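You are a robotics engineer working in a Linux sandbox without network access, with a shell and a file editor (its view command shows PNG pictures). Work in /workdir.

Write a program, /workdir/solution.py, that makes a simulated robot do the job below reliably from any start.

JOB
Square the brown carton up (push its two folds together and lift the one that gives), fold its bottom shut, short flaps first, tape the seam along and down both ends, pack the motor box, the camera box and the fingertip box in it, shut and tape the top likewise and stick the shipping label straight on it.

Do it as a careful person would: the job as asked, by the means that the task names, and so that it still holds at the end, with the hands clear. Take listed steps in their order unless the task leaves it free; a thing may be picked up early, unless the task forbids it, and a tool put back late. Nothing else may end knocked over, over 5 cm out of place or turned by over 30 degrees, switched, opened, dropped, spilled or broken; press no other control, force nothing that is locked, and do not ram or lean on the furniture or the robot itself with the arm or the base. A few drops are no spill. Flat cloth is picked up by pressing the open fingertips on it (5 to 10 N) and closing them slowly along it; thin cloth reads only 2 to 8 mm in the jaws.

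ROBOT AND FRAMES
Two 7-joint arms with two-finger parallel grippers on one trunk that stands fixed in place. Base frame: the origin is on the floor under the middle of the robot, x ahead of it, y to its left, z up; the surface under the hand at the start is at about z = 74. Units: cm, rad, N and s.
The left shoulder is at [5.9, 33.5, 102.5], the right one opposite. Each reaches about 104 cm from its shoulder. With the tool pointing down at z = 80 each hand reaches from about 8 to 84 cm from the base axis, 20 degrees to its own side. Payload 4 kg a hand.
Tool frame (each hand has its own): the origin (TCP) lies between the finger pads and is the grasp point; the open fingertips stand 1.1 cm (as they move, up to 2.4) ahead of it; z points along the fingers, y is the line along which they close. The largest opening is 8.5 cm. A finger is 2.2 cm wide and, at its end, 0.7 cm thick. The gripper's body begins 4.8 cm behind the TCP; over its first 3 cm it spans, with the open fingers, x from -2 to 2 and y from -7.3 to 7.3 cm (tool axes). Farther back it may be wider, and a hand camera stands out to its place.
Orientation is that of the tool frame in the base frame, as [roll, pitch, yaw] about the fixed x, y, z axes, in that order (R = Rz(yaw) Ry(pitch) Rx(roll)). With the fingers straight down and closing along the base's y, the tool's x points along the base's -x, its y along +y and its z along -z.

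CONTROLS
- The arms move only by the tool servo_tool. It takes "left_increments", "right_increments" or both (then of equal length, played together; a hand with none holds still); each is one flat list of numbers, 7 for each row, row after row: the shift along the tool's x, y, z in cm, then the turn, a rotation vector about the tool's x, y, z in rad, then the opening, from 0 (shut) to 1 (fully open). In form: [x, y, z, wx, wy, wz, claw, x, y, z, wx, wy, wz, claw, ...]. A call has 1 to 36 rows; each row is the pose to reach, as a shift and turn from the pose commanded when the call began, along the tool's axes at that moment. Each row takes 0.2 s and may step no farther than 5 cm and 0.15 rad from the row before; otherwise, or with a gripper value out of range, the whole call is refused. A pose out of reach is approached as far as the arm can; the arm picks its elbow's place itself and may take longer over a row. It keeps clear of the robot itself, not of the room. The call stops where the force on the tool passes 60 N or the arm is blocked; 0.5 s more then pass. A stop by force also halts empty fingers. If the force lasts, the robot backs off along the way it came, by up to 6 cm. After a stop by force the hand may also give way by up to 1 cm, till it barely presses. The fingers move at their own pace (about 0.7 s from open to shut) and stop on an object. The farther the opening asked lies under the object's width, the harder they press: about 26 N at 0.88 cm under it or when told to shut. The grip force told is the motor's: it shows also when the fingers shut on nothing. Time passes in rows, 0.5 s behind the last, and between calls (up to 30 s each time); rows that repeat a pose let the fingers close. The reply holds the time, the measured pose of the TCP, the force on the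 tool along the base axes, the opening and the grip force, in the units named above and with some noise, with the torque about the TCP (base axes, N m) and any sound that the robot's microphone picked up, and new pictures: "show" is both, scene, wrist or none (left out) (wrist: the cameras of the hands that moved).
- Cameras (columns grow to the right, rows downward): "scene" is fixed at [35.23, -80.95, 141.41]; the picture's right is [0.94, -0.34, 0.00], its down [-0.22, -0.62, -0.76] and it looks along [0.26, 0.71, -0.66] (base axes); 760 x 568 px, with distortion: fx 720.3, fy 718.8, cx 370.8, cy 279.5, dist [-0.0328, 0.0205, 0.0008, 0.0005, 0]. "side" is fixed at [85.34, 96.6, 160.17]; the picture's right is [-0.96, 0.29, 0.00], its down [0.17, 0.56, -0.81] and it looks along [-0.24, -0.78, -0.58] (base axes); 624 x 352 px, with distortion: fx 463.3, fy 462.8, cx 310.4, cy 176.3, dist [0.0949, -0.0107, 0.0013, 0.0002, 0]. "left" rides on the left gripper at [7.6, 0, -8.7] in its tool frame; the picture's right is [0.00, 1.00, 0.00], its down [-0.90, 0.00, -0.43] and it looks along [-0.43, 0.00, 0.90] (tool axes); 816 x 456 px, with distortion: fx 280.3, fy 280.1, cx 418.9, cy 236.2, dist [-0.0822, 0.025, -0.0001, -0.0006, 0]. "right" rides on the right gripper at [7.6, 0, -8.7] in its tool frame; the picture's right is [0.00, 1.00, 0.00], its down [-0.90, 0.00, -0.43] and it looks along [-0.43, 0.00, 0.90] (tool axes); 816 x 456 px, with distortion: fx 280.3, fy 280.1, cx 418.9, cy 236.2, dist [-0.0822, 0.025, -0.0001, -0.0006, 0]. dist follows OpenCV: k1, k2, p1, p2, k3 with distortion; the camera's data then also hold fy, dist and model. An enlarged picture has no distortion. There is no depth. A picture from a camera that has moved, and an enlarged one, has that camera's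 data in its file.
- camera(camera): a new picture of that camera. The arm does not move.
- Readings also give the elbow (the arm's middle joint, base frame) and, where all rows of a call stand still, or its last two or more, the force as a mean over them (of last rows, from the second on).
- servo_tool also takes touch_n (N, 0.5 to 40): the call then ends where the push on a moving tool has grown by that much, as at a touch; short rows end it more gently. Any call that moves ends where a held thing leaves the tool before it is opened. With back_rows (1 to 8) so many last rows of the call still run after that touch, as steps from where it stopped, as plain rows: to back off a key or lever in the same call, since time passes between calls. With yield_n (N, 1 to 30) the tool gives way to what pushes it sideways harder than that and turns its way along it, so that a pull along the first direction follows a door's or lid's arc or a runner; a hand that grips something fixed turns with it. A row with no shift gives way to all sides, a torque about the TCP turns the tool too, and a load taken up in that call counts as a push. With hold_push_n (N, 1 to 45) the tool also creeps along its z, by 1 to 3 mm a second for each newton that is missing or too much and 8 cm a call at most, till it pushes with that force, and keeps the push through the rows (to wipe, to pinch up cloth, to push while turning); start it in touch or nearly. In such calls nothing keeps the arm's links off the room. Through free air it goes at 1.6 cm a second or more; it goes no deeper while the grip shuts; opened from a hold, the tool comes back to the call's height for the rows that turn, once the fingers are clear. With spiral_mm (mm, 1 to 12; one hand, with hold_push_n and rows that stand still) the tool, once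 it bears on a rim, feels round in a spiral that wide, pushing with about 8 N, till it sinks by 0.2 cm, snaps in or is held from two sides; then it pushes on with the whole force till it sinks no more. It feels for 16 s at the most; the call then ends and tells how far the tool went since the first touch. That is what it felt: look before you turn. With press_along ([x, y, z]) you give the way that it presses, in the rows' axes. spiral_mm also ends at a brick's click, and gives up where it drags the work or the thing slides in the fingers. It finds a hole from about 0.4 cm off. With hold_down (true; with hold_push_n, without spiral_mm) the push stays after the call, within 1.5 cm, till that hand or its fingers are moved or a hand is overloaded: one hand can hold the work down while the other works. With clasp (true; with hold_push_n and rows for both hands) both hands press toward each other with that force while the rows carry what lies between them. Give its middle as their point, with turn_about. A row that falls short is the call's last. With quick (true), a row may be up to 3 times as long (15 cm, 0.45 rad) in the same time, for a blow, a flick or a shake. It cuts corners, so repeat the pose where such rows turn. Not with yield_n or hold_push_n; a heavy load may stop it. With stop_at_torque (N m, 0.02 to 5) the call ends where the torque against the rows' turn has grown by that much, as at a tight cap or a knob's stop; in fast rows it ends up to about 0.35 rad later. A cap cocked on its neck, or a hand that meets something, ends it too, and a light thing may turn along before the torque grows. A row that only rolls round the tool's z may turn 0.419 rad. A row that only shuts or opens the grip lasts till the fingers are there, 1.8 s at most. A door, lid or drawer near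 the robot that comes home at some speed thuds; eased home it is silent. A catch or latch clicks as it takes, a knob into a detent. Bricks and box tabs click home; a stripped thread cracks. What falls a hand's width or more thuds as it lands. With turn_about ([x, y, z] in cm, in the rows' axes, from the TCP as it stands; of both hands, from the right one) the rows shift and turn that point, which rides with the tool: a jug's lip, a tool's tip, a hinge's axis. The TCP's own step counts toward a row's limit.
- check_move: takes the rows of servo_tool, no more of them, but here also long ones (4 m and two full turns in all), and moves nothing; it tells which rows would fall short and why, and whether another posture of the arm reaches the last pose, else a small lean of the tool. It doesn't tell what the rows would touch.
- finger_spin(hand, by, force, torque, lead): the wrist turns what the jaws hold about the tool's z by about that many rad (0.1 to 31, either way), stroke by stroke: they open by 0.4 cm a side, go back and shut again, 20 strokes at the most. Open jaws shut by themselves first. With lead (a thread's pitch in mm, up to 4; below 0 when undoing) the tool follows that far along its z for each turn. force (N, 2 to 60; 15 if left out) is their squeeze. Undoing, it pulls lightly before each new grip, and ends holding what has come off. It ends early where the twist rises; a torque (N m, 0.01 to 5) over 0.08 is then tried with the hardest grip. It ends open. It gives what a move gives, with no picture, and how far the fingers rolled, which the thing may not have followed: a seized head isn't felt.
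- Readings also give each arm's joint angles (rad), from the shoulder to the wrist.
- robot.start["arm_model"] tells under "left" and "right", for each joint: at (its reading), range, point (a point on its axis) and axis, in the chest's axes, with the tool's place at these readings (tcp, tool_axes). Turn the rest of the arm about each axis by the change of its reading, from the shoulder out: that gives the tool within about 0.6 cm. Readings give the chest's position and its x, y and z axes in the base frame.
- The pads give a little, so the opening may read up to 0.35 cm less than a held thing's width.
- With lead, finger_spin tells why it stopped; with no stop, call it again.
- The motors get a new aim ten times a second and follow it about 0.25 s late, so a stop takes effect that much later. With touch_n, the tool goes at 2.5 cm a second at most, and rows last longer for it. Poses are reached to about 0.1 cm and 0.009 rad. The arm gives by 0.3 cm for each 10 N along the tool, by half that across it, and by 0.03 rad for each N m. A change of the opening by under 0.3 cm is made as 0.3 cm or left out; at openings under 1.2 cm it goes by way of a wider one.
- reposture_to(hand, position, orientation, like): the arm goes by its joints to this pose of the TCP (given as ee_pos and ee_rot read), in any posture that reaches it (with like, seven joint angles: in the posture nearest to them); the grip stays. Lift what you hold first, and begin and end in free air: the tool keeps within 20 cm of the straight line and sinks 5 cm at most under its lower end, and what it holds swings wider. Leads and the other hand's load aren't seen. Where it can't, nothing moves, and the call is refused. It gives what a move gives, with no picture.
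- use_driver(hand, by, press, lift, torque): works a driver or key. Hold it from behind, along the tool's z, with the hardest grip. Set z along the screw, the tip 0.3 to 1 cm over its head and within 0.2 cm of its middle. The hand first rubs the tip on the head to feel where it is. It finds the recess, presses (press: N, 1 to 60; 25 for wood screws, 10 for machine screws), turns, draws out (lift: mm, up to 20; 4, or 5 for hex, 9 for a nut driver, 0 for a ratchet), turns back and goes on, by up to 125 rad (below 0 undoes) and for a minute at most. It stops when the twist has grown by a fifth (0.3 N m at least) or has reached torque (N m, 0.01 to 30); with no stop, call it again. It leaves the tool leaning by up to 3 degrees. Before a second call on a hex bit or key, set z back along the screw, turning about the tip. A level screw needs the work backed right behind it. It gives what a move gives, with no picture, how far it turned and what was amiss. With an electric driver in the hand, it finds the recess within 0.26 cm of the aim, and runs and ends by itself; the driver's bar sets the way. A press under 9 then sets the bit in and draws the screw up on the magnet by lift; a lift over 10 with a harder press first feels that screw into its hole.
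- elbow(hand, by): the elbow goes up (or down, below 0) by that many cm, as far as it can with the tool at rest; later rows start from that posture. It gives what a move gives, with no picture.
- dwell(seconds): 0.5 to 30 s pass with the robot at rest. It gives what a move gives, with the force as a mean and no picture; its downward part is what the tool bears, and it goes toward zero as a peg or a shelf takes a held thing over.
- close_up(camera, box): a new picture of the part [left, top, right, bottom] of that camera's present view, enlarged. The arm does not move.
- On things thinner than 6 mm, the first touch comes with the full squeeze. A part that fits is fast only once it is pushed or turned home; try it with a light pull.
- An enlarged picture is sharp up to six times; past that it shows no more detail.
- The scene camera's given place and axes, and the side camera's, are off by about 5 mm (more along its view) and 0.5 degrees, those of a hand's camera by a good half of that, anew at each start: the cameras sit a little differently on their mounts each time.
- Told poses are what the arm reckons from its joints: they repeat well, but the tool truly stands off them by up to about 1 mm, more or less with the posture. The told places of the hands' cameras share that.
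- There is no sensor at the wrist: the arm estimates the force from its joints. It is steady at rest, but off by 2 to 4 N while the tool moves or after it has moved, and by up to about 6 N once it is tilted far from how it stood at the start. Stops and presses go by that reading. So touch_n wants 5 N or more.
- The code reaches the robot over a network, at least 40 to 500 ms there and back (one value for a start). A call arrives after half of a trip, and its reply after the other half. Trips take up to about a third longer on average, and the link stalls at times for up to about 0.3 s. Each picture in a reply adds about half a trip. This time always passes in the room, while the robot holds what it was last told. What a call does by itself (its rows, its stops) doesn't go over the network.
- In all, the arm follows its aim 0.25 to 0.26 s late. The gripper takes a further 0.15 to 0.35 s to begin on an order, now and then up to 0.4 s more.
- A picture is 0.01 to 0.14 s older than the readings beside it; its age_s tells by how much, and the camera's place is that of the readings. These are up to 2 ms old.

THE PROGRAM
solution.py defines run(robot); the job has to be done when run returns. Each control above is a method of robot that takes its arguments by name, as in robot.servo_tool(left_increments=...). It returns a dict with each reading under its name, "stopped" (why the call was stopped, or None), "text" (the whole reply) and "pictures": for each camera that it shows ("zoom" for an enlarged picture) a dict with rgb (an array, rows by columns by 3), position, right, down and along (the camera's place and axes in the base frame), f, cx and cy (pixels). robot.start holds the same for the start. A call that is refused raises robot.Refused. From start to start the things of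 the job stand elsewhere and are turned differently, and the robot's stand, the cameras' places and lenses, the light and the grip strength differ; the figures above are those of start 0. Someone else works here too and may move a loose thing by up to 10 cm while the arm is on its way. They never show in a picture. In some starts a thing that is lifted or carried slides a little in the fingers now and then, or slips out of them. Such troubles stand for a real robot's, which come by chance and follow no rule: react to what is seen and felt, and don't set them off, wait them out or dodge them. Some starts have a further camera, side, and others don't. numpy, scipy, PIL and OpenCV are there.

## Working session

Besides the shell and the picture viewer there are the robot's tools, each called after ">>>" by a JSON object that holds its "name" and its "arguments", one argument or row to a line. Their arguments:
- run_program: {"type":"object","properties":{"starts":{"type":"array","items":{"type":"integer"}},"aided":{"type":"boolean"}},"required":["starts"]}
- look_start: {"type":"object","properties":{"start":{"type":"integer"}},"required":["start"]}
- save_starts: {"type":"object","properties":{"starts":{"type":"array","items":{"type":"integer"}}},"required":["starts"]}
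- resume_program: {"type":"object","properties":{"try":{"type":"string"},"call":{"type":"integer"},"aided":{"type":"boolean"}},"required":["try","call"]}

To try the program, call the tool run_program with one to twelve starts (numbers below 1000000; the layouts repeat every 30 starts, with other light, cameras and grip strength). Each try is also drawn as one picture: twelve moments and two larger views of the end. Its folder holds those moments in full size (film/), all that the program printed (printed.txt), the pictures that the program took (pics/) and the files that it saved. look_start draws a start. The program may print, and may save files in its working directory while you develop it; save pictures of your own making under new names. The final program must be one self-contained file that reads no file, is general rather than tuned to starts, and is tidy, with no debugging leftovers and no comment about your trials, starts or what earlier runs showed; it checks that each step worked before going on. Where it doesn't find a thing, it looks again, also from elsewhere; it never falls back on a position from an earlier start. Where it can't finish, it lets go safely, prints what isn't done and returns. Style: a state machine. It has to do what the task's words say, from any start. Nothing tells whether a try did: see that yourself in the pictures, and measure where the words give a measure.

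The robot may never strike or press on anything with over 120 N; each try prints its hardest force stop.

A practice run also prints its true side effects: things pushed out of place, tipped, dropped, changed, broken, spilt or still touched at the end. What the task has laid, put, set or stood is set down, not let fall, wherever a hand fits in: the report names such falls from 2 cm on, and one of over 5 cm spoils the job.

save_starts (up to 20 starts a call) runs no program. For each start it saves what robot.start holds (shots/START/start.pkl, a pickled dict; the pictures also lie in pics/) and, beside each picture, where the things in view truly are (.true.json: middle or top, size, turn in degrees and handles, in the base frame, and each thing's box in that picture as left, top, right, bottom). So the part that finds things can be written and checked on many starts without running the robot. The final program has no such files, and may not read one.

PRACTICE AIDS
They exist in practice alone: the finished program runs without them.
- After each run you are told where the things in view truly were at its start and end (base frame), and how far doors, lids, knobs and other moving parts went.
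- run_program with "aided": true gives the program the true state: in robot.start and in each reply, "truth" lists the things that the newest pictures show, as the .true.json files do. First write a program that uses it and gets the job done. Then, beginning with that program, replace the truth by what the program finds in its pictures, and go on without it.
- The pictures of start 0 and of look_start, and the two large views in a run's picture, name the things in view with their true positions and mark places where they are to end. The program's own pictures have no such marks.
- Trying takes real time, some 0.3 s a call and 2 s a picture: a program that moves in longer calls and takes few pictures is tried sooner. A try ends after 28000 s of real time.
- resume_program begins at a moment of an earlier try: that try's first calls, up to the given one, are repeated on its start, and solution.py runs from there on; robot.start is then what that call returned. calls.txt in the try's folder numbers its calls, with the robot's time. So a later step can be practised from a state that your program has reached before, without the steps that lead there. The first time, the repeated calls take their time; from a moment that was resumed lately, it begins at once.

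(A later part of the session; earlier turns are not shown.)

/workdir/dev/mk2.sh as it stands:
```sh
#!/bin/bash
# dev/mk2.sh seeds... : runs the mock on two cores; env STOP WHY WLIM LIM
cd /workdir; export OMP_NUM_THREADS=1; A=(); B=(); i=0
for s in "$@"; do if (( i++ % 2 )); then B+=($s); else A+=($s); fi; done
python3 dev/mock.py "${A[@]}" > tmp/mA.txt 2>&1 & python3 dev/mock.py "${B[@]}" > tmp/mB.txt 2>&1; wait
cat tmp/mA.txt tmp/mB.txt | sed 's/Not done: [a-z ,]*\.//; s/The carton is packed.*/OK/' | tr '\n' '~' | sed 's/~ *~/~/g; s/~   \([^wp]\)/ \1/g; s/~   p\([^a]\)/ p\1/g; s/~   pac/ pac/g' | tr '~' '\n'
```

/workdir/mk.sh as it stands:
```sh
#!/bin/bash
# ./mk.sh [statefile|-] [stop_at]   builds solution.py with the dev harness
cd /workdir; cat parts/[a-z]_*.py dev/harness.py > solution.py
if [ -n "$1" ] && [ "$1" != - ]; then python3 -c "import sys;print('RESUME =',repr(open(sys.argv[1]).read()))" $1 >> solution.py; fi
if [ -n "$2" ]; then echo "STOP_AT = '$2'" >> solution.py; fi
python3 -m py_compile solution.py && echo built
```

```bash
cd /workdir && sed -n 431,860p parts/f_job.py
```

```text
        far = self.rig.plan("right", long_flap_options("right", carton, 5, 95, (1, -1)), self.around(), beside=plans["left"].balls[-1])
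        return {"near": plans["left"]._replace(path=nears[plans["left"].index][1]), "hold": plans["right"], "far": far}

    def fold_top(self):
        """The right hand holds the short flaps down while the left folds and pins the near flap; then it folds the far one."""
        if self.visits["fold_top"] > 1 and self.flaps_folded():
            self.finished("shut the top")
            return "fetch_gun"
        self.make_room(self.top_plans)
        rig, carton = self.rig, self.carton
        near, hold, far = self.top_plans(carton).values()
        self.start({"left": near, "right": hold})
        rig.play({"left": near.path[1:2], "right": hold.path[1:2]})
        rig.play({"right": hold.path[2:3]}, cm=1, rest=1)
        rig.grip("right", 0.62)
        rig.play({"left": near.path[2:8]}, cm=1.3, rest=1)
        self.carton = carton.folded(90, 0)._replace(near=90)
        rig.release({"right": hold.path[-1:]}, cm=2)
        if not rig.travel("right", far, self.everything()):
            raise Trouble("the right hand finds no way behind the far flap")
        rig.play({"right": far.path[:2]})
        rig.play({"right": far.path[2:8]}, cm=1.3)
        rig.wait(2)
        self.carton = carton.folded(88, 50)
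        rig.play({"left": near.path[8:], "right": far.path[8:]}, cm=2)
        return "fold_top"

    # Taping

    def fetch_gun(self):
        """Takes the tape gun by its handle."""
        rig = self.rig
        if not self.taped:
            self.make_room(self.taping_plans)
        plan = rig.plan("right", [(0, gun_taking(self.look_for("gun"), GUN_GRIP, 0.7))], self.everything("gun"))
        rig.begin({"right": plan}, self.everything())
        rig.play({"right": plan.path[1:2]})
        self.make_sure("gun", "right")
        path = gun_taking(self.places["gun"], GUN_GRIP, 0.7)
        rig.play({"right": path[1:]}, cm=1.5, rest=1)
        if not 1.3 < rig.grip("right", 0) < 2.6:
            rig.grip("right", 0.7)
            raise Trouble("the tape gun's handle is not in the jaws")
        self.held["right"], self.grip, rig.load["right"] = "gun", GUN_GRIP, gun_load(GUN_GRIP)
        self.gun_home = self.gun_home or self.places["gun"]
        rig.move({"right": [opened(above(path[-1], 22), 0)]}, cm=3)
        return "return_gun" if self.taped else "tape"

    def measure_grip(self):
        """Measures how the gun sits in the jaws; False if it is gone."""
        rig = self.rig
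        view, pose = self.snap("right", load_hidden=False), rig.pose("right")
        if rig.width("right") < 1:
            self.emptied("right")
            return False

        def shape_of(grip):
            p, R = hand_on_gun(grip)
            return placed(GUN_SHAPE, pose.p - pose.R @ R.T @ p, pose.R @ R.T)

        match = Match([view], shape_of)
        guess = max((self.grip._replace(lean=self.grip.lean + turn) for turn in range(-30, 46, 5)), key=match.agreement)
        self.grip = match.fit(guess, {"lean": 3, "along": 0.6, "high": 0.3}, 4, hold=200)
        rig.load["right"] = gun_load(self.grip)
        return True

    def gun_sits_well(self):
        return self.measure_grip() and abs(self.grip.lean - GUN_GRIP.lean) < 9 and abs(self.grip.along - GUN_GRIP.along) < 1.5

    def bear(self, inward, wanted, give, free):
        """Moves the roller in or out till it presses as hard as wanted, and tells how far in it went."""
        rig, start, depth = self.rig, self.rig.aim["right"], 0
        for _ in range(7):
            missing = wanted + (rig.force("right") - free) @ inward
            if abs(missing) < wanted / 4:
                return depth
            depth += np.clip(missing * give, -0.35, 0.35)
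            rig.play({"right": [shifted(start, inward * depth)]}, rest=2)
        if missing > wanted / 2:
            raise Trouble("the roller does not meet the carton")
        return depth

    def tape(self):
        """Lays one strip up the right end, along the seam and down the left end, while the left hand holds the carton."""
        if not self.gun_sits_well():
            return "return_gun"
        if self.troubled or self.strips:
            self.watch(near=12, far=12)
        rig, carton = self.rig, self.carton
        gun, ahead, beside, behind = self.taping_plans(carton, self.grip).values()
        rig.begin({"left": ahead, "right": gun}, self.everything())
        self.confirm("left")
        self.hold_down(ahead)
        self.carton = carton.folded(90, 90)

        def roll(stretch, shift=0, cm=1.0):
            rig.play({"right": [shifted(pose, shift) for pose in taping(carton, TAPE_WAY[stretch], self.grip)]}, cm=cm, rad=0.06, rest=2)

        def press_on_top(stretch, wanted, give):
            longer = self.bear(-Z, wanted, give, free) / sin(TAPE_WAY[stretch][-1][2])
            self.grip = self.grip._replace(along=self.grip.along + longer)

        if not self.gun_sits_well():
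            rig.release({"left": ahead.path[:1]}, cm=2)
            return "return_gun"
        roll("near", cm=3)
        free = rig.force("right")
        roll("start")
        shift = carton.u * self.bear(carton.u, 6.5, 0.13, free)
        roll("foot", shift)
        rig.sounds.clear()
        roll("up", shift)
        press_on_top("up", 11, 0.025)
        roll("first third")
        self.hold_down(beside, instead_of=ahead)
        press_on_top("first third", 10, 0.04)
        roll("second third")
        press_on_top("second third", 9, 0.05)
        roll("last third")
        self.hold_down(behind, instead_of=beside)
        roll("over", cm=0.7)
        shift = -carton.u * self.bear(-carton.u, 7.5, 0.1, free)
        roll("down", shift)
        self.strips.append(not any("snap" in sound for sound in rig.sounds))
        roll("cut", shift)
        off, up = taping(carton, TAPE_WAY["away"], self.grip)
        rig.play({"right": [off]}, cm=1)
        rig.release({"left": behind.path[:1]}, cm=2)
        rig.park("left", self.everything())
        rig.move({"right": [up]}, cm=3)
        self.taped = self.strips[-1] or len(self.strips) > 1
        return "return_gun" if self.taped else "tape"

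    def hold_down(self, plan, instead_of=None):
        rig = self.rig
        if instead_of:
            rig.release({"left": [above(instead_of.path[-1], 7)]}, cm=2)
            rig.grip("left", 0)
            if not rig.travel("left", plan, self.everything()):
                raise Trouble("the left hand finds no way to its next hold")
        rig.play({"left": plan.path[:1]}, rest=2)
        rig.play({"left": plan.path[1:2]}, cm=2.5)
        rig.play({"left": plan.path[2:]}, cm=0.6, rest=1)

    def taping_plans(self, carton, grip=GUN_GRIP):
        """Plans for the gun, and for the left hand's three holds."""
        rig, blocks = self.rig, self.around("gun")
        ends = dict(zip(TAPE_WAY, 3 * (np.cumsum([len(way) for way in TAPE_WAY.values()]) - 1)))
        guns = rig.rate("right", [(0, taping(carton, sum(TAPE_WAY.values(), []), grip))], blocks, gun_load(grip))
        stretches = np.s_[ends["first third"]::-6], np.s_[ends["first third"]:ends["last third"] + 1:2], np.s_[ends["last third"]:-3:6]
        ways = []
        for gun in guns[:6:2]:
            plans = {"gun": gun}
            for (name, hold), stretch in zip(TAPE_HOLDS.items(), stretches):
                found = rig.rate("left", hold_options(carton, **hold), blocks, beside=np.vstack(gun.balls[stretch]), tried=10)
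                if not found:
                    break
                plans[name] = found[0]
            else:
                ways.append((sum(plan.cost for plan in plans.values()), plans))
                if ways[-1][0] < 9:
                    break
        if not ways:
            raise Trouble("the arms have no way to tape the carton")
        return min(ways, key=lambda way: way[0])[1]

    def return_gun(self):
        """Lays the tape gun back where it was taken from; one that has slipped from the jaws is picked up again."""
        rig = self.rig
        if not self.measure_grip():
            return "fetch_gun"
        plan = rig.plan("right", [(0, gun_taking(self.gun_home, self.grip, 0))], self.everything())
        rig.begin({"right": plan}, self.everything())
        if not self.measure_grip():
            return "fetch_gun"
        _, near, down = gun_taking(self.gun_home, self.grip, 0)
        rig.play({"right": [near]}, cm=3, rest=1)
        rig.move({"right": [above(down, -2)]}, cm=0.5, touch_n=9)
        rig.grip("right", 0.7)
        self.emptied("right")
        self.places["gun"], self.gun_home = self.gun_home, None
        rig.release({"right": [above(rig.aim["right"], 16)]})
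        return "check_tape" if self.taped else "fetch_gun"

    def check_tape(self):
        """The flaps must stay shut, and the tape must show along the seam and down both ends."""
        views, self.taped = self.watch(near=12, far=12), False
        if min(self.carton.near, self.carton.far) < 76:
            return "fetch_gun"
        self.carton = self.carton._replace(near=90, far=90)
        if tape_shows(views, self.carton) is None:
            ends = {hand: self.carton.at(SIDE[hand] * HALF_U, up=2) for hand in HANDS}
            views += self.look({hand: sights(ends[hand], self.carton.yaw + SIDE[hand] * 100, 40, 30) for hand in HANDS})
        if not tape_shows(views, self.carton):
            return "fetch_gun"
        self.strips = []
        if self.carton.sealed:
            self.finished("tape the top")
            return "take_label"
        self.carton = self.carton._replace(sealed=True).folded(0, 0)
        self.finished("tape the bottom")
        self.look_round()
        return "turn"

    # Packing

    def pick_options(self, name, holds):
        """Options for holds (lean, offset) on a box from either end; the index of an option is twice that of its hold."""
        place, options = self.places[name], []
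        for (lean, offset), turn in product(holds, (0, 180)):
            down = holding_box(name, place._replace(yaw=place.yaw + turn), lean, offset, 1.8)
            options.append((abs(offset) / 1.5 + abs(lean) / 30, [above(down, 14), above(down, 7), down]))
        return options

    def pick_plans(self, hand, name, holds):
        """The best plan to pick a box up for each hold that can be had."""
        plans = self.rig.rate(hand, self.pick_options(name, holds), self.everything(name), tried=2 * len(holds))
        return {holds[plan.index // 2]: plan for plan in reversed(plans)}

    def slot_plans(self, hand, name, holds, carton):
        """The best plan to set a box into its slot, and its place there, for each hold that allows it."""
        (u, choices), options, ends = SLOTS[name], [], []
        for (lean, offset), v, turn in product(holds, choices, (0, 180)):
            place = Place(*carton.at(u, v)[:2], carton.yaw + turn)
            down = holding_box(name, place, lean, offset, 0.9, CARTON_FLOOR)
            options.append((0, [above(down, 21.5), above(down, 10), above(down, 1.2), down]))
            ends.append(((lean, offset), place))
        inside = [above_floor for other, place in self.packed.items() for above_floor in blocks_of(other, place)]
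        yielding = carton._replace(skew=90, **{flap: max(getattr(carton, flap) - 9, -2) for flap in FLAPS})
        walls = [solid for k, solid in enumerate(yielding.blocks()) if not 4 <= k < 8]
        plans = self.rig.rate(hand, options, self.around(name) + walls + inside, tried=len(options))
        return {ends[plan.index][0]: (plan, ends[plan.index][1]) for plan in reversed(plans)}

    def packing_plans(self, carton):
        """Plans for the left hand, which is nearest to the boxes, at the slots that are hardest to reach."""
        plans = {}
        for name in ("motor box", "camera box"):
            ways = [plan for plan, _ in self.slot_plans("left", name, [(0, 0), (13, 0)], carton).values()]
            plans[name] = min(ways, key=lambda plan: plan.cost, default=Plan(6, None, None, None, None))
        return plans

    def pack(self):
        """Picks the next box up; one that no hand can take straight to its slot is first drawn to a better place."""
        name = next((name for name in BOXES if name not in self.packed), None)
        if name is None:
            return "fold_short"
        if self.visits["pack"] > 1:
            self.watch(**FLAPS)
        self.look_for(name)
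        holds = list(product((0, 7, 13), (0, 1.2, -1.2)))
        slots = {hand: self.slot_plans(hand, name, holds, self.carton) for hand in HANDS}
        easiest = {hand: min(plan.cost for plan, _ in slots[hand].values()) for hand in HANDS if slots[hand]}
        if not easiest:
            self.carry(self.station(self.carton.roll, self.packing_plans))
            return "pack"
        ways = [(plan.cost + slots[hand][hold][0].cost, hand, hold, plan)
                for hand in easiest for hold, plan in self.pick_plans(hand, name, holds).items() if hold in slots[hand]]
        cost, hand, hold, plan = min(ways, key=lambda way: way[0], default=(np.inf, None, None, None))
        if cost > min(easiest.values()) + 7 + 5 * self.visits[name]:
            self.visits[name] += 1
            self.pull_free(name, [hand for hand in easiest if easiest[hand] < min(easiest.values()) + 3])
            return "pack"
        self.pick(hand, name, hold, plan)
        return "stow"

    def pick(self, hand, name, hold, plan):
        rig = self.rig
        rig.begin({hand: plan}, self.everything())
        rig.play({hand: plan.path[1:2]})
        self.make_sure(name, hand)
        down = min((path[-1] for _, path in self.pick_options(name, [hold])), key=lambda pose: np.linalg.norm(pose.R - plan.path[-1].R))
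        rig.play({hand: [above(down, 4)]})
        rig.play({hand: [down]}, cm=1, touch_n=14)
        if abs(rig.grip(hand, 0) - BOXES[name][1]) > 0.6:
            rig.grip(hand, down.opening)
            raise Trouble(f"the {name} is not in the jaws")
        self.held[hand], self.grip, rig.load[hand] = name, hold, box_load(name, *hold)
        rig.move({hand: [opened(above(down, 14), 0)]}, cm=3)

    def still_holds(self, hand):
        """Whether the box is still in the jaws; if not, it is looked for on the bench again."""
        if self.rig.width(hand) < BOXES[self.held[hand]][1] - 1:
            self.emptied(hand)
        return hand in self.held

    def set_down(self, hand, plan):
        """Lowers the held box along a plan till it touches, lets go and leaves the same way."""
        rig, path = self.rig, plan.path
        rig.move({hand: [opened(pose, 0) for pose in path[:-1]]}, cm=2.5)
        if not self.still_holds(hand):
            raise Trouble("a box has slipped from the jaws")
        rig.move({hand: [opened(above(path[-1], -0.4), 0)]}, cm=0.4, touch_n=7)
        if rig.pose(hand).p[2] > path[-1].p[2] + 2:
            raise Trouble("a box has met something on its way down")
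        rig.grip(hand, path[-1].opening)
        self.emptied(hand)
        rig.release({hand: path[-2::-1]}, cm=3)

    def stow(self):
        """Sets the held box into its slot and looks that it lies there."""
        hand, name = next(iter(self.held.items()), (None, None))
        if not name or not self.still_holds(hand):
            return "pack"
        if self.troubled:
            self.watch(**FLAPS)
        plan, place = self.slot_plans(hand, name, [self.grip], self.carton).get(self.grip, (None, None))
        if plan is None:
            raise Trouble(f"the {name} cannot be brought to its slot")
        self.rig.begin({hand: plan}, self.everything(), settle=False)
        self.confirm(OTHER[hand], hand)
        self.set_down(hand, plan)
        self.places[name] = place
        if self.lies_inside(name, [self.snap(hand)]) or self.lies_inside(name, self.look({hand: sights(self.carton.centre, 180, 78, 42)})):
            self.finished(f"pack the {name}")
        return "pack"

    def lies_inside(self, name, views):
        place = spot(name, views, raised=CARTON_FLOOR)
        if place and np.all(np.abs((frame_of(place, 0)[0] - self.carton.centre) @ yawed(self.carton.yaw))[:2] < [HALF_V - 1, HALF_U - 1]):
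            self.packed[name] = place
            del self.places[name]
        return name in self.packed

    def pull_free(self, name, takers):
        """Draws a box along, by a fingertip on its top, to a spot where one of the hands named can take it."""
        rig, place, (length, width, height) = self.rig, self.places[name], BOXES[name]
        blocks, (origin, R) = self.everything(name), frame_of(place, TABLE + height)
        shifts = np.array([yawed(way) @ X * reach for way in range(0, 360, 20) for reach in (4, 7, 11, 16)])
        rim = origin - Z + np.array(list(product(np.linspace(-0.5, 0.5, 5) * length, (-width / 2, 0, width / 2), (0,)))) @ R.T
        swept = rim + shifts[:, None, None] * np.linspace(0, 1, 9)[:, None, None]
        gaps = gap_to_blocks(np.pad(swept, [(0, 0)] * 3 + [(0, 1)]), blocks)
        costs = np.where((gaps.min(1) > np.minimum(gaps[:, 0] - 0.1, 0.7)) & (swept[:, -1, :, 0].min(1) > self.bench.front + 2), 0, np.inf)
        grips = [holding_box(name, place._replace(yaw=place.yaw + turn), 0, 0, 1.8) for turn in (0, 180)]
        costs += crowding(np.max([gap_to_blocks(hand_balls(grip.p + shifts, grip.R, grip.opening), blocks) for grip in grips], 0), 3.5)
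        spans = np.min([np.linalg.norm(origin + shifts + Z * WRIST - rig.arms[hand].shoulder, axis=1) for hand in takers], 0)
        costs += np.maximum(spans - 60, 0) / 3 + np.maximum(36 - spans, 0) / 3 + np.linalg.norm(shifts, axis=1) / 15
        options = [(costs[k] + cost, path) for k in np.argsort(costs)[:3] for cost, path in pull_options(origin, shifts[k]) if costs[k] < np.inf]
        ways = [(plan, hand) for hand in HANDS if options for plan in rig.rate(hand, options, blocks)[:1]]
        if not ways:
            raise Trouble(f"no hand can get at the {name}")
        plan, hand = min(ways, key=lambda way: way[0].cost)
        rig.begin({hand: plan}, self.everything())
        self.make_sure(name, hand)
        self.play({hand: plan}, 1, 2)
        self.play({hand: plan}, 2, 3, cm=0.4, rest=1)
        self.play({hand: plan}, 3, 4, cm=0.8)
        self.places[name] = Place(*(origin + plan.path[3].p - plan.path[2].p)[:2], place.yaw)
        self.play({hand: plan}, 4)

    # Labelling

    def label_place(self):
        """The middle of the label's place, on the far flap, and the way that the label points from the left hand."""
        return self.carton.at(v=3.6, up=SHUT_TOP + 0.05), -self.carton.u

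    def take_label(self):
        """Pinches the label's overhanging end and peels it off the feeder."""
        rig, known = self.rig, self.look_for("label")
        holds = list(product((0, 15, -15, 30, -30), (1, -1)))
        takes = rig.rate("left", [(abs(turn) / 20, label_taking(known, turn, camera)) for turn, camera in holds], self.everything("label", "feeder"))
        lays = rig.rate("left", [(0, label_laying(*self.label_place(), *hold)) for hold in holds], self.around())
        costs = {plan.index: plan.cost for plan in reversed(lays)}
        plan = min((plan for plan in takes if plan.index in costs), key=lambda plan: plan.cost + costs[plan.index], default=None)
        if plan is None:
            raise Trouble("the left hand has no way to the label")
        rig.begin({"left": plan}, self.everything())
        self.make_sure("label", "left")
        path = label_taking(known, *holds[plan.index])
        rig.play({"left": path[1:2]}, cm=3)
        rig.play({"left": path[2:3]}, cm=1)
        rig.grip("left", 0)
        rig.play({"left": path[3:4]}, cm=0.4, rad=0.04)
        rig.play({"left": path[4:5]}, cm=0.5)
        rig.play({"left": path[5:]}, cm=1.2, rest=2)
        if rig.width("left") < 0.02:
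            raise Trouble("the label is not in the jaws")
        del self.places["label"]
        self.held["left"], self.grip = "label", holds[plan.index]
        tips = path[-1].p + path[-1].R[:, 2] * finger_reach(0)
        rig.load["left"] = np.array([[*((tips + yawed(known.yaw) @ [5, aside, -4] - path[-1].p) @ path[-1].R), 4] for aside in (-2.5, 2.5)])
        return "lay_label"

    def lay_label(self):
        """Lays the label down from its far end, which the right hand presses while the left one lets go."""
        if self.troubled:
            self.watch()
        rig, (middle, way) = self.rig, self.label_place()
        lay = rig.plan("left", [(0, label_laying(middle, way, *self.grip))], self.around())
        press = rig.plan("right", press_options([middle + way * 3.7], way), self.around(), beside=np.vstack(lay.balls[::3]))
        rig.begin({"left": lay, "right": press}, self.everything())
        self.confirm("right")
        rig.play({"left": lay.path[1:2]}, cm=2, rest=2)
        rig.play({"left": lay.path[2:5]}, cm=0.6, rest=1)
        rig.play({"right": press.path[1:2]})
        rig.play({"right": press.path[2:3]}, cm=0.4, rest=2)
        rig.grip("left", 0.25)
        self.emptied("left")
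        rig.release({"left": lay.path[5:6]}, cm=0.5)
        rig.play({"left": lay.path[6:]})
        rig.release({"right": press.path[3:]}, cm=2)
        return "press_label"

    def press_label(self):
        """Presses the label down all along, and looks that it lies straight on the shut carton."""
        rig, (middle, way) = self.rig, self.label_place()
        plan = rig.plan("right", press_options([middle + way * along for along in (3.7, 0, -3.7)], way), self.around())
        rig.begin({"right": plan}, self.everything())
        rig.play({"right": plan.path[1:2]})
        rig.play({"right": plan.path[2:-1]}, cm=0.6)
        rig.play({"right": plan.path[-1:]})
        views = self.look({hand: sights(middle, SIDE[hand] * 120, 65, 34) for hand in HANDS})
        label = label_on(views, self.carton)
        if label is None or abs(wrap(label.yaw - self.carton.yaw - 90, 180)) > 8:
            print("The label does not lie straight on the carton.")
        else:
            self.finished("stick the label on")
        return None


def run(robot):
    Job(robot).run()
```

```bash
cd /workdir && ./mk.sh && cp -r parts parts_045 && (LIM=6 nohup dev/mk2.sh $(seq 0 29) > tmp/mock_all.txt 2>&1 &) ; sleep 1; cat dev/harness.py | head -80
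```

```text
built


# ---- dev harness
import sys, traceback, time
RESUME = None
_LOG = []
def print(*a):
    _LOG.append(' '.join(str(x) for x in a))
    with open('log.txt', 'a') as f: f.write(_LOG[-1] + '\n')
def _r(x, n=1): return np.round(np.array(x, float), n).tolist()
class Spy:
    def __init__(s, robot, n=0):
        s.r, s.start, s.Refused, s.n, s.truth, s.pics, s.clock = robot, dict(robot.start), robot.Refused, n, {}, 0, 0
    def __getattr__(s, name):
        def call(**k):
            who = [f.name + ':%d' % (f.lineno - getattr(Job, f.name).__code__.co_firstlineno) for f in traceback.extract_stack() if f.name in _STATES]
            try: r = getattr(s.r, name)(**k)
            except s.Refused as e:
                print('   REFUSED', name, str(e)[:60], k.get('hand'), _r(k.get('like', []), 2)); raise
            s.n += 1; s.clock = r.get('clock', s.clock)
            for t in r.get('truth') or []: s.truth[t['name']] = t
            if 'left_joint angles' in r and name != 'camera':
                with open('q.txt', 'a') as f: f.write(repr((s.n, name, _r(r['left_joint angles'], 3), _r(r['right_joint angles'], 3))) + '\n')
            if name == 'camera':
                s.pics += 1; print('  #%d pic%d %s' % (s.n, s.pics, k['camera']))
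            else:
                hs = [h for h in HANDS if h + '_increments' in k or k.get('hand') == h]
                heard = [l for l in r['text'].split('\n') if l.startswith('heard')]
                print('  #%d %.0fs %s %s' % (s.n, r['clock'], who[-1] if who else '', 'S' if name == 'servo_tool' else name[:4]),
                      *['%s%s F%s w%.2f' % (h[0], _r(r[h + '_ee_pos']), _r(r[h + '_force'], 0), r[h + '_gripper_width']) for h in hs],
                      *heard, ('STOP ' + r['stopped'][:150]) if r['stopped'] else '')
            return r
        return call
_STATES = {'survey', 'place_flat', 'open_up', 'square', 'turn', 'fold_short', 'fold_bottom', 'fold_top', 'fetch_gun', 'tape', 'return_gun', 'check_tape',
           'pack', 'stow', 'take_label', 'lay_label', 'press_label', 'carry', 'pick', 'set_down', 'pull_free', 'back_off', 'let_go', 'watch', 'look_for', 'look_round'}
_STATES = {n for n in _STATES if hasattr(Job, n)}
_MAIN = _STATES - {'carry', 'pick', 'set_down', 'pull_free', 'back_off', 'let_go', 'watch', 'look_for', 'look_round'}
def _short(t): return '%s(%s)' % (type(t).__name__, ' '.join('%.1f' % v for v in t)) if t is not None else None
def _truth_carton(spy):
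    T = spy.truth; out = []
    for n, t in T.items():
        if n.startswith('brown carton ') and 'now' in t: out.append(''.join(w[0] for w in n.split()[2:]) + ':%.0f' % t['now'])
    c = [np.array(T[n]['centre']) for n in ('brown carton', 'brown carton back wall') if n in T]
    return (_r(np.mean(c, 0)) if len(c) == 2 else '?'), _r(T['brown carton']['yaw'] + 90) if 'brown carton' in T else '', ' '.join(sorted(out))
def _hook(job, spy):
    np.set_printoptions(precision=6, threshold=10 ** 6, linewidth=10 ** 6)
    def wrap_state(name):
        f = getattr(job, name)
        def g(*a, **k):
            if sys._getframe(1).f_code.co_name == 'run':
                st = {k_: v for k_, v in job.__dict__.items() if k_ != 'rig' and not callable(v)}
                st['visits'] = Counter(st['visits']); st['visits'][name] -= 1
                rig = dict(aim=job.rig.aim, load=job.rig.load, reading={k_: v for k_, v in job.rig.reading.items() if k_ not in ('pictures', 'truth', 'text', 'arm_model')})
                open('state_%03d_%s.txt' % (spy.n, name), 'w').write(repr(dict(job=st, rig=rig, n=spy.n, state=name, start={k_: spy.start[k_] for k_ in ('arm_model', 'chest position', 'chest axes')})))
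                print('== %s  call %d  t %.0f  cpu %.0f' % (name, spy.n, spy.clock, time.process_time()))
            return f(*a, **k)
        setattr(job, name, g)
    for name in _MAIN: wrap_state(name)
    def after(name, say):
        f = getattr(job, name, None)
        def g(*a, **k):
            spy.truth = {} if name == 'watch' else spy.truth
            try: r = f(*a, **k)
            except Trouble:
                print('  >', name, 'TROUBLE', say(None, *a)); raise
            print('  >', name, say(r, *a)); return r
        if f: setattr(job, name, g)
    names = {'gun': 'red tape gun', 'label': 'shipping label'}
    def seen(r, n, *a):
        t = spy.truth.get(names.get(n, n))
        return '%s %s %s true %s' % (n, r, _short(job.places.get(n) or job.packed.get(n)), t and (_r(t['centre']), t['yaw']))
    after('watch', lambda r, *a: '%s true %s' % (_short(job.carton), _truth_carton(spy)))
    after('see', seen); after('lies_inside', seen)
    after('station', lambda r, *a: _short(r)); after('measure_grip', lambda r, *a: '%s %s' % (r, _short(job.grip)))
    after('confirm', lambda r, *a: '')
    fit, agree = Match.fit, Match.agreement
    def agreement(m, state):
        a = agree(m, state); print('  > agreement %.2f %s' % (a, _short(state))); return a
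    Match.agreement = agreement
    travel = job.rig.travel
```

>>> {"name": "run_program", "arguments": {
  "starts": [1,2,4,5,7,9,11,13,18,23,24,27],
  "aided": true
}}

```text
start 1: the program ran to its end; ended at 1089 s after 464 calls; force stops 0; side effects: none; picture: runs/045_start1/film.png
truly, at the start (base frame, cm): brown carton middle [38.8, -23.9, 74.2], turned -76.0 degrees; motor box middle [30.2, 0.0, 76.0], turned -42.0 degrees; brown carton inside top [34.5, -25.0, 83.4], turned -76.0 degrees; camera box middle [30.6, 15.7, 75.7], turned 136.0 degrees; fingertip box middle [39.3, 7.1, 75.5], turned 89.0 degrees; shipping label middle [51.6, 5.5, 81.5], turned -98.0 degrees; brown carton back wall middle [43.3, -41.5, 75.2], turned to 178.0 degrees (shut 90.0, open 0.0); brown carton right wall middle [43.8, -43.4, 74.5], turned to 2.0 degrees (shut 90.0, open 0.0); brown carton back top flap middle [52.7, -39.1, 75.2], turned to 0.0 degrees (shut 90.0, open 0.0); brown carton right top flap middle [52.8, -41.0, 74.5], turned to -0.0 degrees (shut 90.0, open 0.0); brown carton back bottom flap middle [33.9, -43.9, 75.2], turned to 0.0 degrees (shut 90.0, open 0.0); brown carton right bottom flap middle [34.8, -45.7, 74.5], turned to -0.0 degrees (shut 90.0, open 0.0); label feeder middle [54.1, 5.1, 77.7], turned -98.0 degrees; leaflet middle [69.9, -33.0, 87.3], turned -90.0 degrees; red tape gun middle [40.9, -64.6, 76.9], turned 10.0 degrees; brown carton left wall middle [38.3, -22.1, 74.9], turned to 2.0 degrees (shut 90.0, open 0.0)
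truly, at the end (base frame, cm): brown carton middle [52.9, -15.4, 79.2], turned -73.0 degrees; motor box middle [46.8, -14.0, 76.7], turned 17.0 degrees; brown carton inside top [44.0, -18.2, 74.8], turned -73.0 degrees; camera box middle [39.2, -16.4, 76.5], turned 17.0 degrees; fingertip box middle [46.9, -21.0, 76.2], turned -163.0 degrees; shipping label middle [47.6, -17.7, 84.5], turned -163.0 degrees; brown carton right top flap middle [46.0, -24.7, 83.9], turned to 90.0 degrees (shut 90.0, open 0.0); brown carton right wall middle [47.4, -29.1, 79.2], turned to 88.7 degrees (shut 90.0, open 0.0); brown carton back top flap middle [39.7, -20.0, 84.3], turned to 90.2 degrees (shut 90.0, open 0.0); red tape gun middle [40.8, -64.7, 76.9], turned 10.0 degrees; brown carton front top flap middle [48.5, -16.8, 84.3], turned to 90.2 degrees (shut 90.0, open 0.0); brown carton back wall middle [35.3, -21.3, 79.2], turned to 91.3 degrees (shut 90.0, open 0.0); leaflet middle [69.9, -33.0, 87.3], turned -90.0 degrees; brown carton left top flap middle [42.2, -12.1, 83.9], turned to 90.0 degrees (shut 90.0, open 0.0); masking tape middle [48.5, 22.0, 75.2], turned -90.0 degrees
truly, parts that move: brown carton back wall turns from 90 (shut) to 0 (open) degrees: 178 at the start, 45 to 178 on the way, 91.3 at the end; brown carton right wall turns from 90 (shut) to 0 (open) degrees: 2 at the start, 2 to 135 on the way, 88.7 at the end; brown carton back top flap turns from 90 (shut) to 0 (open) degrees: 0 at the start, 0 to 90.4 on the way, 90.2 at the end; brown carton right top flap turns from 90 (shut) to 0 (open) degrees: -0 at the start, -0 to 114.5 on the way, 90 at the end; brown carton back bottom flap turns from 90 (shut) to 0 (open) degrees: 0 at the start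, 0 to 90.4 on the way, 90 at the end; brown carton right bottom flap turns from 90 (shut) to 0 (open) degrees: -0 at the start, -0 to 161.3 on the way, 89.7 at the end; brown carton left wall turns from 90 (shut) to 0 (open) degrees: 2 at the start, 2 to 135 on the way, 88.7 at the end; brown carton front bottom flap turns from 90 (shut) to 0 (open) degrees: 0 at the start, 0 to 90.4 on the way, 90 at the end
The carton is packed, taped and labelled.

start 2: the program ran to its end; ended at 1295 s after 472 calls; force stops 0; side effects: none; picture: runs/045_start2/film.png
truly, at the start (base frame, cm): brown carton middle [56.8, -9.1, 74.2], turned -109.0 degrees; motor box middle [50.8, 25.7, 76.0], turned 130.0 degrees; brown carton inside top [52.5, -7.7, 83.4], turned -109.0 degrees; camera box middle [39.9, 20.6, 75.7], turned 4.0 degrees; fingertip box middle [61.8, 22.4, 75.5], turned 180.0 degrees; shipping label middle [64.0, 13.0, 81.5], turned -90.0 degrees; brown carton left bottom flap middle [48.6, -4.4, 74.9], turned to 0.0 degrees (shut 90.0, open 0.0); brown carton front bottom flap middle [47.6, -6.1, 74.2], turned to 0.0 degrees (shut 90.0, open 0.0); brown carton back bottom flap middle [41.8, -23.3, 75.2], turned to 0.0 degrees (shut 90.0, open 0.0); brown carton left wall middle [57.4, -7.3, 74.9], turned to 2.0 degrees (shut 90.0, open 0.0); brown carton right bottom flap middle [41.5, -25.2, 74.5], turned to -0.0 degrees (shut 90.0, open 0.0); masking tape middle [63.5, 32.0, 75.2], turned -90.0 degrees; brown carton back wall middle [51.0, -26.4, 75.2], turned to 178.0 degrees (shut 90.0, open 0.0); brown carton right wall middle [50.3, -28.2, 74.5], turned to 2.0 degrees (shut 90.0, open 0.0); label feeder middle [66.6, 13.0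, 77.7], turned -90.0 degrees; brown carton left top flap middle [66.2, -10.3, 74.9], turned to 0.0 degrees (shut 90.0, open 0.0)
truly, at the end (base frame, cm): brown carton middle [57.5, -15.6, 79.2], turned -74.0 degrees; motor box middle [51.6, -13.9, 76.7], turned -164.0 degrees; brown carton inside top [48.6, -18.2, 74.8], turned -74.0 degrees; camera box middle [43.4, -16.2, 76.5], turned -165.0 degrees; fingertip box middle [47.4, -22.0, 76.2], turned -164.0 degrees; shipping label middle [52.2, -17.2, 84.5], turned -165.0 degrees; brown carton right top flap middle [50.3, -24.7, 83.9], turned to 89.9 degrees (shut 90.0, open 0.0); brown carton right wall middle [51.6, -29.1, 79.2], turned to 88.8 degrees (shut 90.0, open 0.0); brown carton back top flap middle [44.2, -19.8, 84.3], turned to 90.1 degrees (shut 90.0, open 0.0); red tape gun middle [55.8, -54.8, 76.9], turned 9.0 degrees; brown carton back wall middle [39.7, -21.0, 79.2], turned to 91.2 degrees (shut 90.0, open 0.0); brown carton front top flap middle [53.1, -16.9, 84.3], turned to 90.1 degrees (shut 90.0, open 0.0); brown carton right bottom flap middle [50.3, -24.7, 74.5], turned to 89.7 degrees (shut 90.0, open 0.0); brown carton left top flap middle [46.9, -12.0, 83.9], turned to 89.9 degrees (shut 90.0, open 0.0); masking tape middle [63.5, 32.0, 75.2], turned -90.0 degrees
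truly, parts that move: brown carton left bottom flap turns from 90 (shut) to 0 (open) degrees: 0 at the start, 0 to 162.9 on the way, 89.7 at the end; brown carton front bottom flap turns from 90 (shut) to 0 (open) degrees: 0 at the start, -0.1 to 90.5 on the way, 90 at the end; brown carton back bottom flap turns from 90 (shut) to 0 (open) degrees: 0 at the start, 0 to 90.6 on the way, 90 at the end; brown carton left wall turns from 90 (shut) to 0 (open) degrees: 2 at the start, 2 to 135 on the way, 88.8 at the end; brown carton right bottom flap turns from 90 (shut) to 0 (open) degrees: -0 at the start, -0 to 165 on the way, 89.7 at the end; brown carton back wall turns from 90 (shut) to 0 (open) degrees: 178 at the start, 45 to 178 on the way, 91.2 at the end; brown carton right wall turns from 90 (shut) to 0 (open) degrees: 2 at the start, 2 to 135 on the way, 88.8 at the end; brown carton left top flap turns from 90 (shut) to 0 (open) degrees: 0 at the start, 0 to 111.9 on the way, 89.9 at the end
The carton is packed, taped and labelled.

start 4: the program ran to its end; ended at 1106 s after 482 calls; force stops 0; side effects: none; picture: runs/045_start4/film.png
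truly, at the start (base frame, cm): brown carton middle [45.9, -9.4, 74.2], turned -106.0 degrees; motor box middle [41.4, 39.0, 76.0], turned -169.0 degrees; brown carton inside top [41.6, -8.2, 83.4], turned -106.0 degrees; camera box middle [37.5, 28.1, 75.7], turned 19.0 degrees; fingertip box middle [34.8, 16.7, 75.5], turned -3.0 degrees; shipping label middle [47.4, 17.9, 81.5], turned -88.0 degrees; label feeder middle [50.0, 18.0, 77.7], turned -88.0 degrees; masking tape middle [53.5, 37.0, 75.2], turned -90.0 degrees; brown carton left wall middle [46.4, -7.6, 74.9], turned to 2.0 degrees (shut 90.0, open 0.0); brown carton back wall middle [40.8, -26.9, 75.2], turned to 178.0 degrees (shut 90.0, open 0.0); brown carton left bottom flap middle [37.5, -5.0, 74.9], turned to 0.0 degrees (shut 90.0, open 0.0); brown carton front bottom flap middle [36.6, -6.7, 74.2], turned to 0.0 degrees (shut 90.0, open 0.0); brown carton left top flap middle [55.3, -10.2, 74.9], turned to 0.0 degrees (shut 90.0, open 0.0); brown carton front top flap middle [55.2, -12.1, 74.2], turned to 0.0 degrees (shut 90.0, open 0.0); brown carton back bottom flap middle [31.5, -24.2, 75.2], turned to 0.0 degrees (shut 90.0, open 0.0); brown carton right wall middle [40.2, -28.7, 74.5], turned to 2.0 degrees (shut 90.0, open 0.0)
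truly, at the end (base frame, cm): brown carton middle [57.7, -9.7, 79.2], turned -74.0 degrees; motor box middle [50.9, -8.1, 76.7], turned 16.0 degrees; brown carton inside top [48.7, -12.3, 74.8], turned -74.0 degrees; camera box middle [43.4, -10.2, 76.5], turned -164.0 degrees; fingertip box middle [47.4, -16.0, 76.2], turned -164.0 degrees; shipping label middle [52.1, -11.2, 84.5], turned -164.0 degrees; red tape gun middle [45.7, -49.9, 76.9], turned 9.0 degrees; masking tape middle [53.5, 37.0, 75.2], turned -90.0 degrees; brown carton right top flap middle [50.5, -18.6, 83.9], turned to 89.9 degrees (shut 90.0, open 0.0); pen pot middle [47.5, -67.0, 78.9], turned -90.0 degrees; brown carton right wall middle [51.8, -23.1, 79.2], turned to 89.6 degrees (shut 90.0, open 0.0); brown carton back top flap middle [44.3, -13.7, 84.3], turned to 90.1 degrees (shut 90.0, open 0.0)
truly, parts that move: brown carton left wall turns from 90 (shut) to 0 (open) degrees: 2 at the start, 2 to 135 on the way, 89.6 at the end; brown carton back wall turns from 90 (shut) to 0 (open) degrees: 178 at the start, 45 to 178 on the way, 90.4 at the end; brown carton left bottom flap turns from 90 (shut) to 0 (open) degrees: 0 at the start, 0 to 159.8 on the way, 89.7 at the end; brown carton front bottom flap turns from 90 (shut) to 0 (open) degrees: 0 at the start, -0.1 to 90.4 on the way, 90 at the end; brown carton left top flap turns from 90 (shut) to 0 (open) degrees: 0 at the start, 0 to 113 on the way, 89.9 at the end; brown carton front top flap turns from 90 (shut) to 0 (open) degrees: 0 at the start, 0 to 90.3 on the way, 90.2 at the end; brown carton back bottom flap turns from 90 (shut) to 0 (open) degrees: 0 at the start, 0 to 90.5 on the way, 90 at the end; brown carton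 right wall turns from 90 (shut) to 0 (open) degrees: 2 at the start, 2 to 135 on the way, 89.6 at the end
The carton is packed, taped and labelled.

start 5: the program ran to its end; ended at 1064 s after 451 calls; force stops 0; side effects: none; picture: runs/045_start5/film.png
truly, at the start (base frame, cm): brown carton middle [41.4, -24.5, 74.2], turned -79.0 degrees; motor box middle [36.3, 6.5, 76.0], turned 38.0 degrees; brown carton inside top [37.0, -25.4, 83.4], turned -79.0 degrees; camera box middle [44.8, 17.2, 75.7], turned 98.0 degrees; fingertip box middle [38.1, -4.6, 75.5], turned -24.0 degrees; shipping label middle [49.1, 0.4, 81.5], turned -85.0 degrees; label feeder middle [51.7, 0.6, 77.7], turned -85.0 degrees; brown carton back wall middle [45.0, -42.3, 75.2], turned to 178.0 degrees (shut 90.0, open 0.0); brown carton left wall middle [41.0, -22.6, 74.9], turned to 2.0 degrees (shut 90.0, open 0.0); brown carton back top flap middle [54.5, -40.4, 75.2], turned to 0.0 degrees (shut 90.0, open 0.0); brown carton right wall middle [45.4, -44.2, 74.5], turned to 2.0 degrees (shut 90.0, open 0.0); brown carton back bottom flap middle [35.5, -44.2, 75.2], turned to 0.0 degrees (shut 90.0, open 0.0); brown carton left top flap middle [50.1, -20.8, 74.9], turned to 0.0 degrees (shut 90.0, open 0.0); brown carton front top flap middle [50.9, -22.6, 74.2], turned to 0.0 degrees (shut 90.0, open 0.0); brown carton left bottom flap middle [31.9, -24.4, 74.9], turned to 0.0 degrees (shut 90.0, open 0.0); brown carton front bottom flap middle [31.9, -26.4, 74.2], turned to 0.0 degrees (shut 90.0, open 0.0)
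truly, at the end (base frame, cm): brown carton middle [55.6, -25.5, 79.2], turned -75.0 degrees; brown carton inside top [46.7, -28.0, 74.8], turned -75.0 degrees; fingertip box middle [45.9, -31.9, 76.2], turned -165.0 degrees; shipping label middle [50.4, -27.1, 84.5], turned -165.0 degrees; brown carton right top flap middle [48.4, -34.5, 83.9], turned to 89.9 degrees (shut 90.0, open 0.0); brown carton back top flap middle [42.2, -29.6, 84.3], turned to 90.1 degrees (shut 90.0, open 0.0); brown carton right wall middle [49.7, -39.0, 79.2], turned to 88.7 degrees (shut 90.0, open 0.0); brown carton front top flap middle [51.1, -26.8, 84.3], turned to 90.2 degrees (shut 90.0, open 0.0); brown carton back wall middle [37.8, -30.8, 79.2], turned to 91.3 degrees (shut 90.0, open 0.0); brown carton left top flap middle [45.0, -21.8, 83.9], turned to 89.9 degrees (shut 90.0, open 0.0); brown carton right bottom flap middle [48.4, -34.5, 74.5], turned to 89.7 degrees (shut 90.0, open 0.0); brown carton back bottom flap middle [42.2, -29.6, 74.2], turned to 90.0 degrees (shut 90.0, open 0.0); red tape gun middle [50.8, -65.0, 76.9], turned 8.0 degrees; brown carton front bottom flap middle [51.1, -26.8, 74.2], turned to 90.0 degrees (shut 90.0, open 0.0); brown carton left wall middle [43.7, -17.4, 79.2], turned to 88.7 degrees (shut 90.0, open 0.0); brown carton left bottom flap middle [45.0, -21.8, 74.5], turned to 89.7 degrees (shut 90.0, open 0.0)
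truly, parts that move: brown carton back wall turns from 90 (shut) to 0 (open) degrees: 178 at the start, 45 to 178 on the way, 91.3 at the end; brown carton left wall turns from 90 (shut) to 0 (open) degrees: 2 at the start, 2 to 135 on the way, 88.7 at the end; brown carton back top flap turns from 90 (shut) to 0 (open) degrees: 0 at the start, 0 to 90.3 on the way, 90.1 at the end; brown carton right wall turns from 90 (shut) to 0 (open) degrees: 2 at the start, 2 to 135 on the way, 88.7 at the end; brown carton back bottom flap turns from 90 (shut) to 0 (open) degrees: 0 at the start, -1.5 to 90.4 on the way, 90 at the end; brown carton left top flap turns from 90 (shut) to 0 (open) degrees: 0 at the start, 0 to 112.8 on the way, 89.9 at the end; brown carton front top flap turns from 90 (shut) to 0 (open) degrees: 0 at the start, 0 to 90.3 on the way, 90.2 at the end; brown carton left bottom flap turns from 90 (shut) to 0 (open) degrees: 0 at the start, 0 to 160.2 on the way, 89.7 at the end
The carton is packed, taped and labelled.

start 7: the program ran to its end; ended at 1308 s after 550 calls; force stops 0; side effects: none; picture: runs/045_start7/film.png
truly, at the start (base frame, cm): brown carton middle [62.0, -17.2, 74.2], turned -109.0 degrees; motor box middle [51.1, 2.2, 76.0], turned -108.0 degrees; brown carton inside top [57.8, -15.7, 83.4], turned -109.0 degrees; camera box middle [54.7, 18.5, 75.7], turned 121.0 degrees; fingertip box middle [62.1, 2.8, 75.5], turned 98.0 degrees; shipping label middle [70.5, 7.3, 81.5], turned -83.0 degrees; brown carton back bottom flap middle [46.8, -31.2, 75.2], turned to 0.0 degrees (shut 90.0, open 0.0); brown carton left bottom flap middle [53.8, -12.3, 74.9], turned to 0.0 degrees (shut 90.0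, open 0.0); brown carton front bottom flap middle [52.8, -14.0, 74.2], turned to 0.0 degrees (shut 90.0, open 0.0); brown carton right bottom flap middle [46.6, -33.1, 74.5], turned to -0.0 degrees (shut 90.0, open 0.0); brown carton back wall middle [56.0, -34.4, 75.2], turned to 178.0 degrees (shut 90.0, open 0.0); brown carton left wall middle [62.6, -15.4, 74.9], turned to 2.0 degrees (shut 90.0, open 0.0); brown carton right wall middle [55.3, -36.2, 74.5], turned to 2.0 degrees (shut 90.0, open 0.0); masking tape middle [68.5, 27.0, 75.2], turned -90.0 degrees; brown carton back top flap middle [65.1, -37.6, 75.2], turned to 0.0 degrees (shut 90.0, open 0.0)
truly, at the end (base frame, cm): brown carton middle [61.2, -19.4, 79.2], turned -73.0 degrees; motor box middle [55.2, -17.8, 76.7], turned 18.0 degrees; brown carton inside top [52.4, -22.2, 74.8], turned -73.0 degrees; camera box middle [47.5, -20.2, 76.5], turned -163.0 degrees; fingertip box middle [55.5, -24.7, 76.2], turned -163.0 degrees; shipping label middle [55.7, -21.1, 84.5], turned -162.0 degrees; brown carton right top flap middle [54.3, -28.6, 83.9], turned to 89.9 degrees (shut 90.0, open 0.0); brown carton back top flap middle [48.0, -23.9, 84.3], turned to 90.1 degrees (shut 90.0, open 0.0); brown carton right wall middle [55.7, -33.0, 79.2], turned to 88.8 degrees (shut 90.0, open 0.0); brown carton back wall middle [43.6, -25.3, 79.2], turned to 91.2 degrees (shut 90.0, open 0.0); brown carton front top flap middle [56.8, -20.8, 84.3], turned to 90.2 degrees (shut 90.0, open 0.0); brown carton left top flap middle [50.5, -16.0, 83.9], turned to 89.9 degrees (shut 90.0, open 0.0); red tape gun middle [60.6, -59.8, 76.9], turned 9.0 degrees; brown carton back bottom flap middle [48.0, -23.9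, 74.2], turned to 90.0 degrees (shut 90.0, open 0.0)
truly, parts that move: brown carton back bottom flap turns from 90 (shut) to 0 (open) degrees: 0 at the start, 0 to 90.4 on the way, 90 at the end; brown carton left bottom flap turns from 90 (shut) to 0 (open) degrees: 0 at the start, 0 to 155.8 on the way, 89.7 at the end; brown carton front bottom flap turns from 90 (shut) to 0 (open) degrees: 0 at the start, -0.1 to 90.3 on the way, 90 at the end; brown carton right bottom flap turns from 90 (shut) to 0 (open) degrees: -0 at the start, -0 to 162.6 on the way, 89.7 at the end; brown carton back wall turns from 90 (shut) to 0 (open) degrees: 178 at the start, 45 to 178 on the way, 91.2 at the end; brown carton left wall turns from 90 (shut) to 0 (open) degrees: 2 at the start, 2 to 135 on the way, 88.8 at the end; brown carton right wall turns from 90 (shut) to 0 (open) degrees: 2 at the start, 2 to 135 on the way, 88.8 at the end; brown carton back top flap turns from 90 (shut) to 0 (open) degrees: 0 at the start, -0.1 to 90.4 on the way, 90.1 at the end
The carton is packed, taped and labelled.

start 9: the program ran to its end; ended at 1156 s after 491 calls; force stops 0; side effects: none; picture: runs/045_start9/film.png
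truly, at the start (base frame, cm): brown carton middle [57.5, -5.9, 74.2], turned -90.0 degrees; motor box middle [55.3, 27.1, 76.0], turned -87.0 degrees; brown carton inside top [53.0, -5.9, 83.4], turned -90.0 degrees; camera box middle [44.5, 23.4, 75.7], turned 170.0 degrees; fingertip box middle [46.4, 12.9, 75.5], turned -37.0 degrees; shipping label middle [69.0, 18.0, 81.5], turned -90.0 degrees; brown carton back bottom flap middle [47.8, -24.1, 75.2], turned to 0.0 degrees (shut 90.0, open 0.0); brown carton back wall middle [57.5, -24.1, 75.2], turned to 178.0 degrees (shut 90.0, open 0.0); brown carton front bottom flap middle [47.8, -5.9, 74.2], turned to 0.0 degrees (shut 90.0, open 0.0); brown carton left bottom flap middle [48.2, -4.0, 74.9], turned to 0.0 degrees (shut 90.0, open 0.0); brown carton left wall middle [57.5, -4.0, 74.9], turned to 2.0 degrees (shut 90.0, open 0.0); brown carton back top flap middle [67.2, -24.1, 75.2], turned to 0.0 degrees (shut 90.0, open 0.0); brown carton left top flap middle [66.8, -4.0, 74.9], turned to 0.0 degrees (shut 90.0, open 0.0); brown carton front top flap middle [67.2, -5.9, 74.2], turned to 0.0 degrees (shut 90.0, open 0.0); red tape gun middle [60.9, -49.6, 76.9], turned 10.0 degrees; masking tape middle [68.5, 37.0, 75.2], turned -90.0 degrees
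truly, at the end (base frame, cm): brown carton middle [61.0, -9.0, 79.2], turned -73.0 degrees; motor box middle [54.8, -7.4, 76.7], turned -163.0 degrees; camera box middle [47.0, -9.9, 76.5], turned 17.0 degrees; fingertip box middle [55.0, -14.4, 76.2], turned -163.0 degrees; shipping label middle [55.8, -10.8, 84.5], turned -163.0 degrees; brown carton right top flap middle [54.1, -18.3, 83.9], turned to 89.9 degrees (shut 90.0, open 0.0); red tape gun middle [61.2, -49.5, 76.9], turned 9.0 degrees; brown carton right wall middle [55.5, -22.7, 79.2], turned to 88.1 degrees (shut 90.0, open 0.0); brown carton back top flap middle [47.9, -13.6, 84.3], turned to 90.1 degrees (shut 90.0, open 0.0); pen pot middle [62.5, -67.0, 78.9], turned -90.0 degrees
truly, parts that move: brown carton back bottom flap turns from 90 (shut) to 0 (open) degrees: 0 at the start, 0 to 90.4 on the way, 90 at the end; brown carton back wall turns from 90 (shut) to 0 (open) degrees: 178 at the start, 45 to 178 on the way, 91.9 at the end; brown carton front bottom flap turns from 90 (shut) to 0 (open) degrees: 0 at the start, -0.1 to 90.4 on the way, 90 at the end; brown carton left bottom flap turns from 90 (shut) to 0 (open) degrees: 0 at the start, 0 to 159.6 on the way, 89.7 at the end; brown carton left wall turns from 90 (shut) to 0 (open) degrees: 2 at the start, 2 to 135 on the way, 88.1 at the end; brown carton back top flap turns from 90 (shut) to 0 (open) degrees: 0 at the start, -0.3 to 90.3 on the way, 90.1 at the end; brown carton left top flap turns from 90 (shut) to 0 (open) degrees: 0 at the start, 0 to 114.6 on the way, 89.9 at the end; brown carton front top flap turns from 90 (shut) to 0 (open) degrees: 0 at the start, 0 to 90.3 on the way, 90.1 at the end
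tape: the roller does not meet the carton
return_gun: it found no way there; nothing moved
The carton is packed, taped and labelled.

start 11: the program ran to its end; ended at 1284 s after 562 calls; force stops 0; side effects: none; picture: runs/045_start11/film.png
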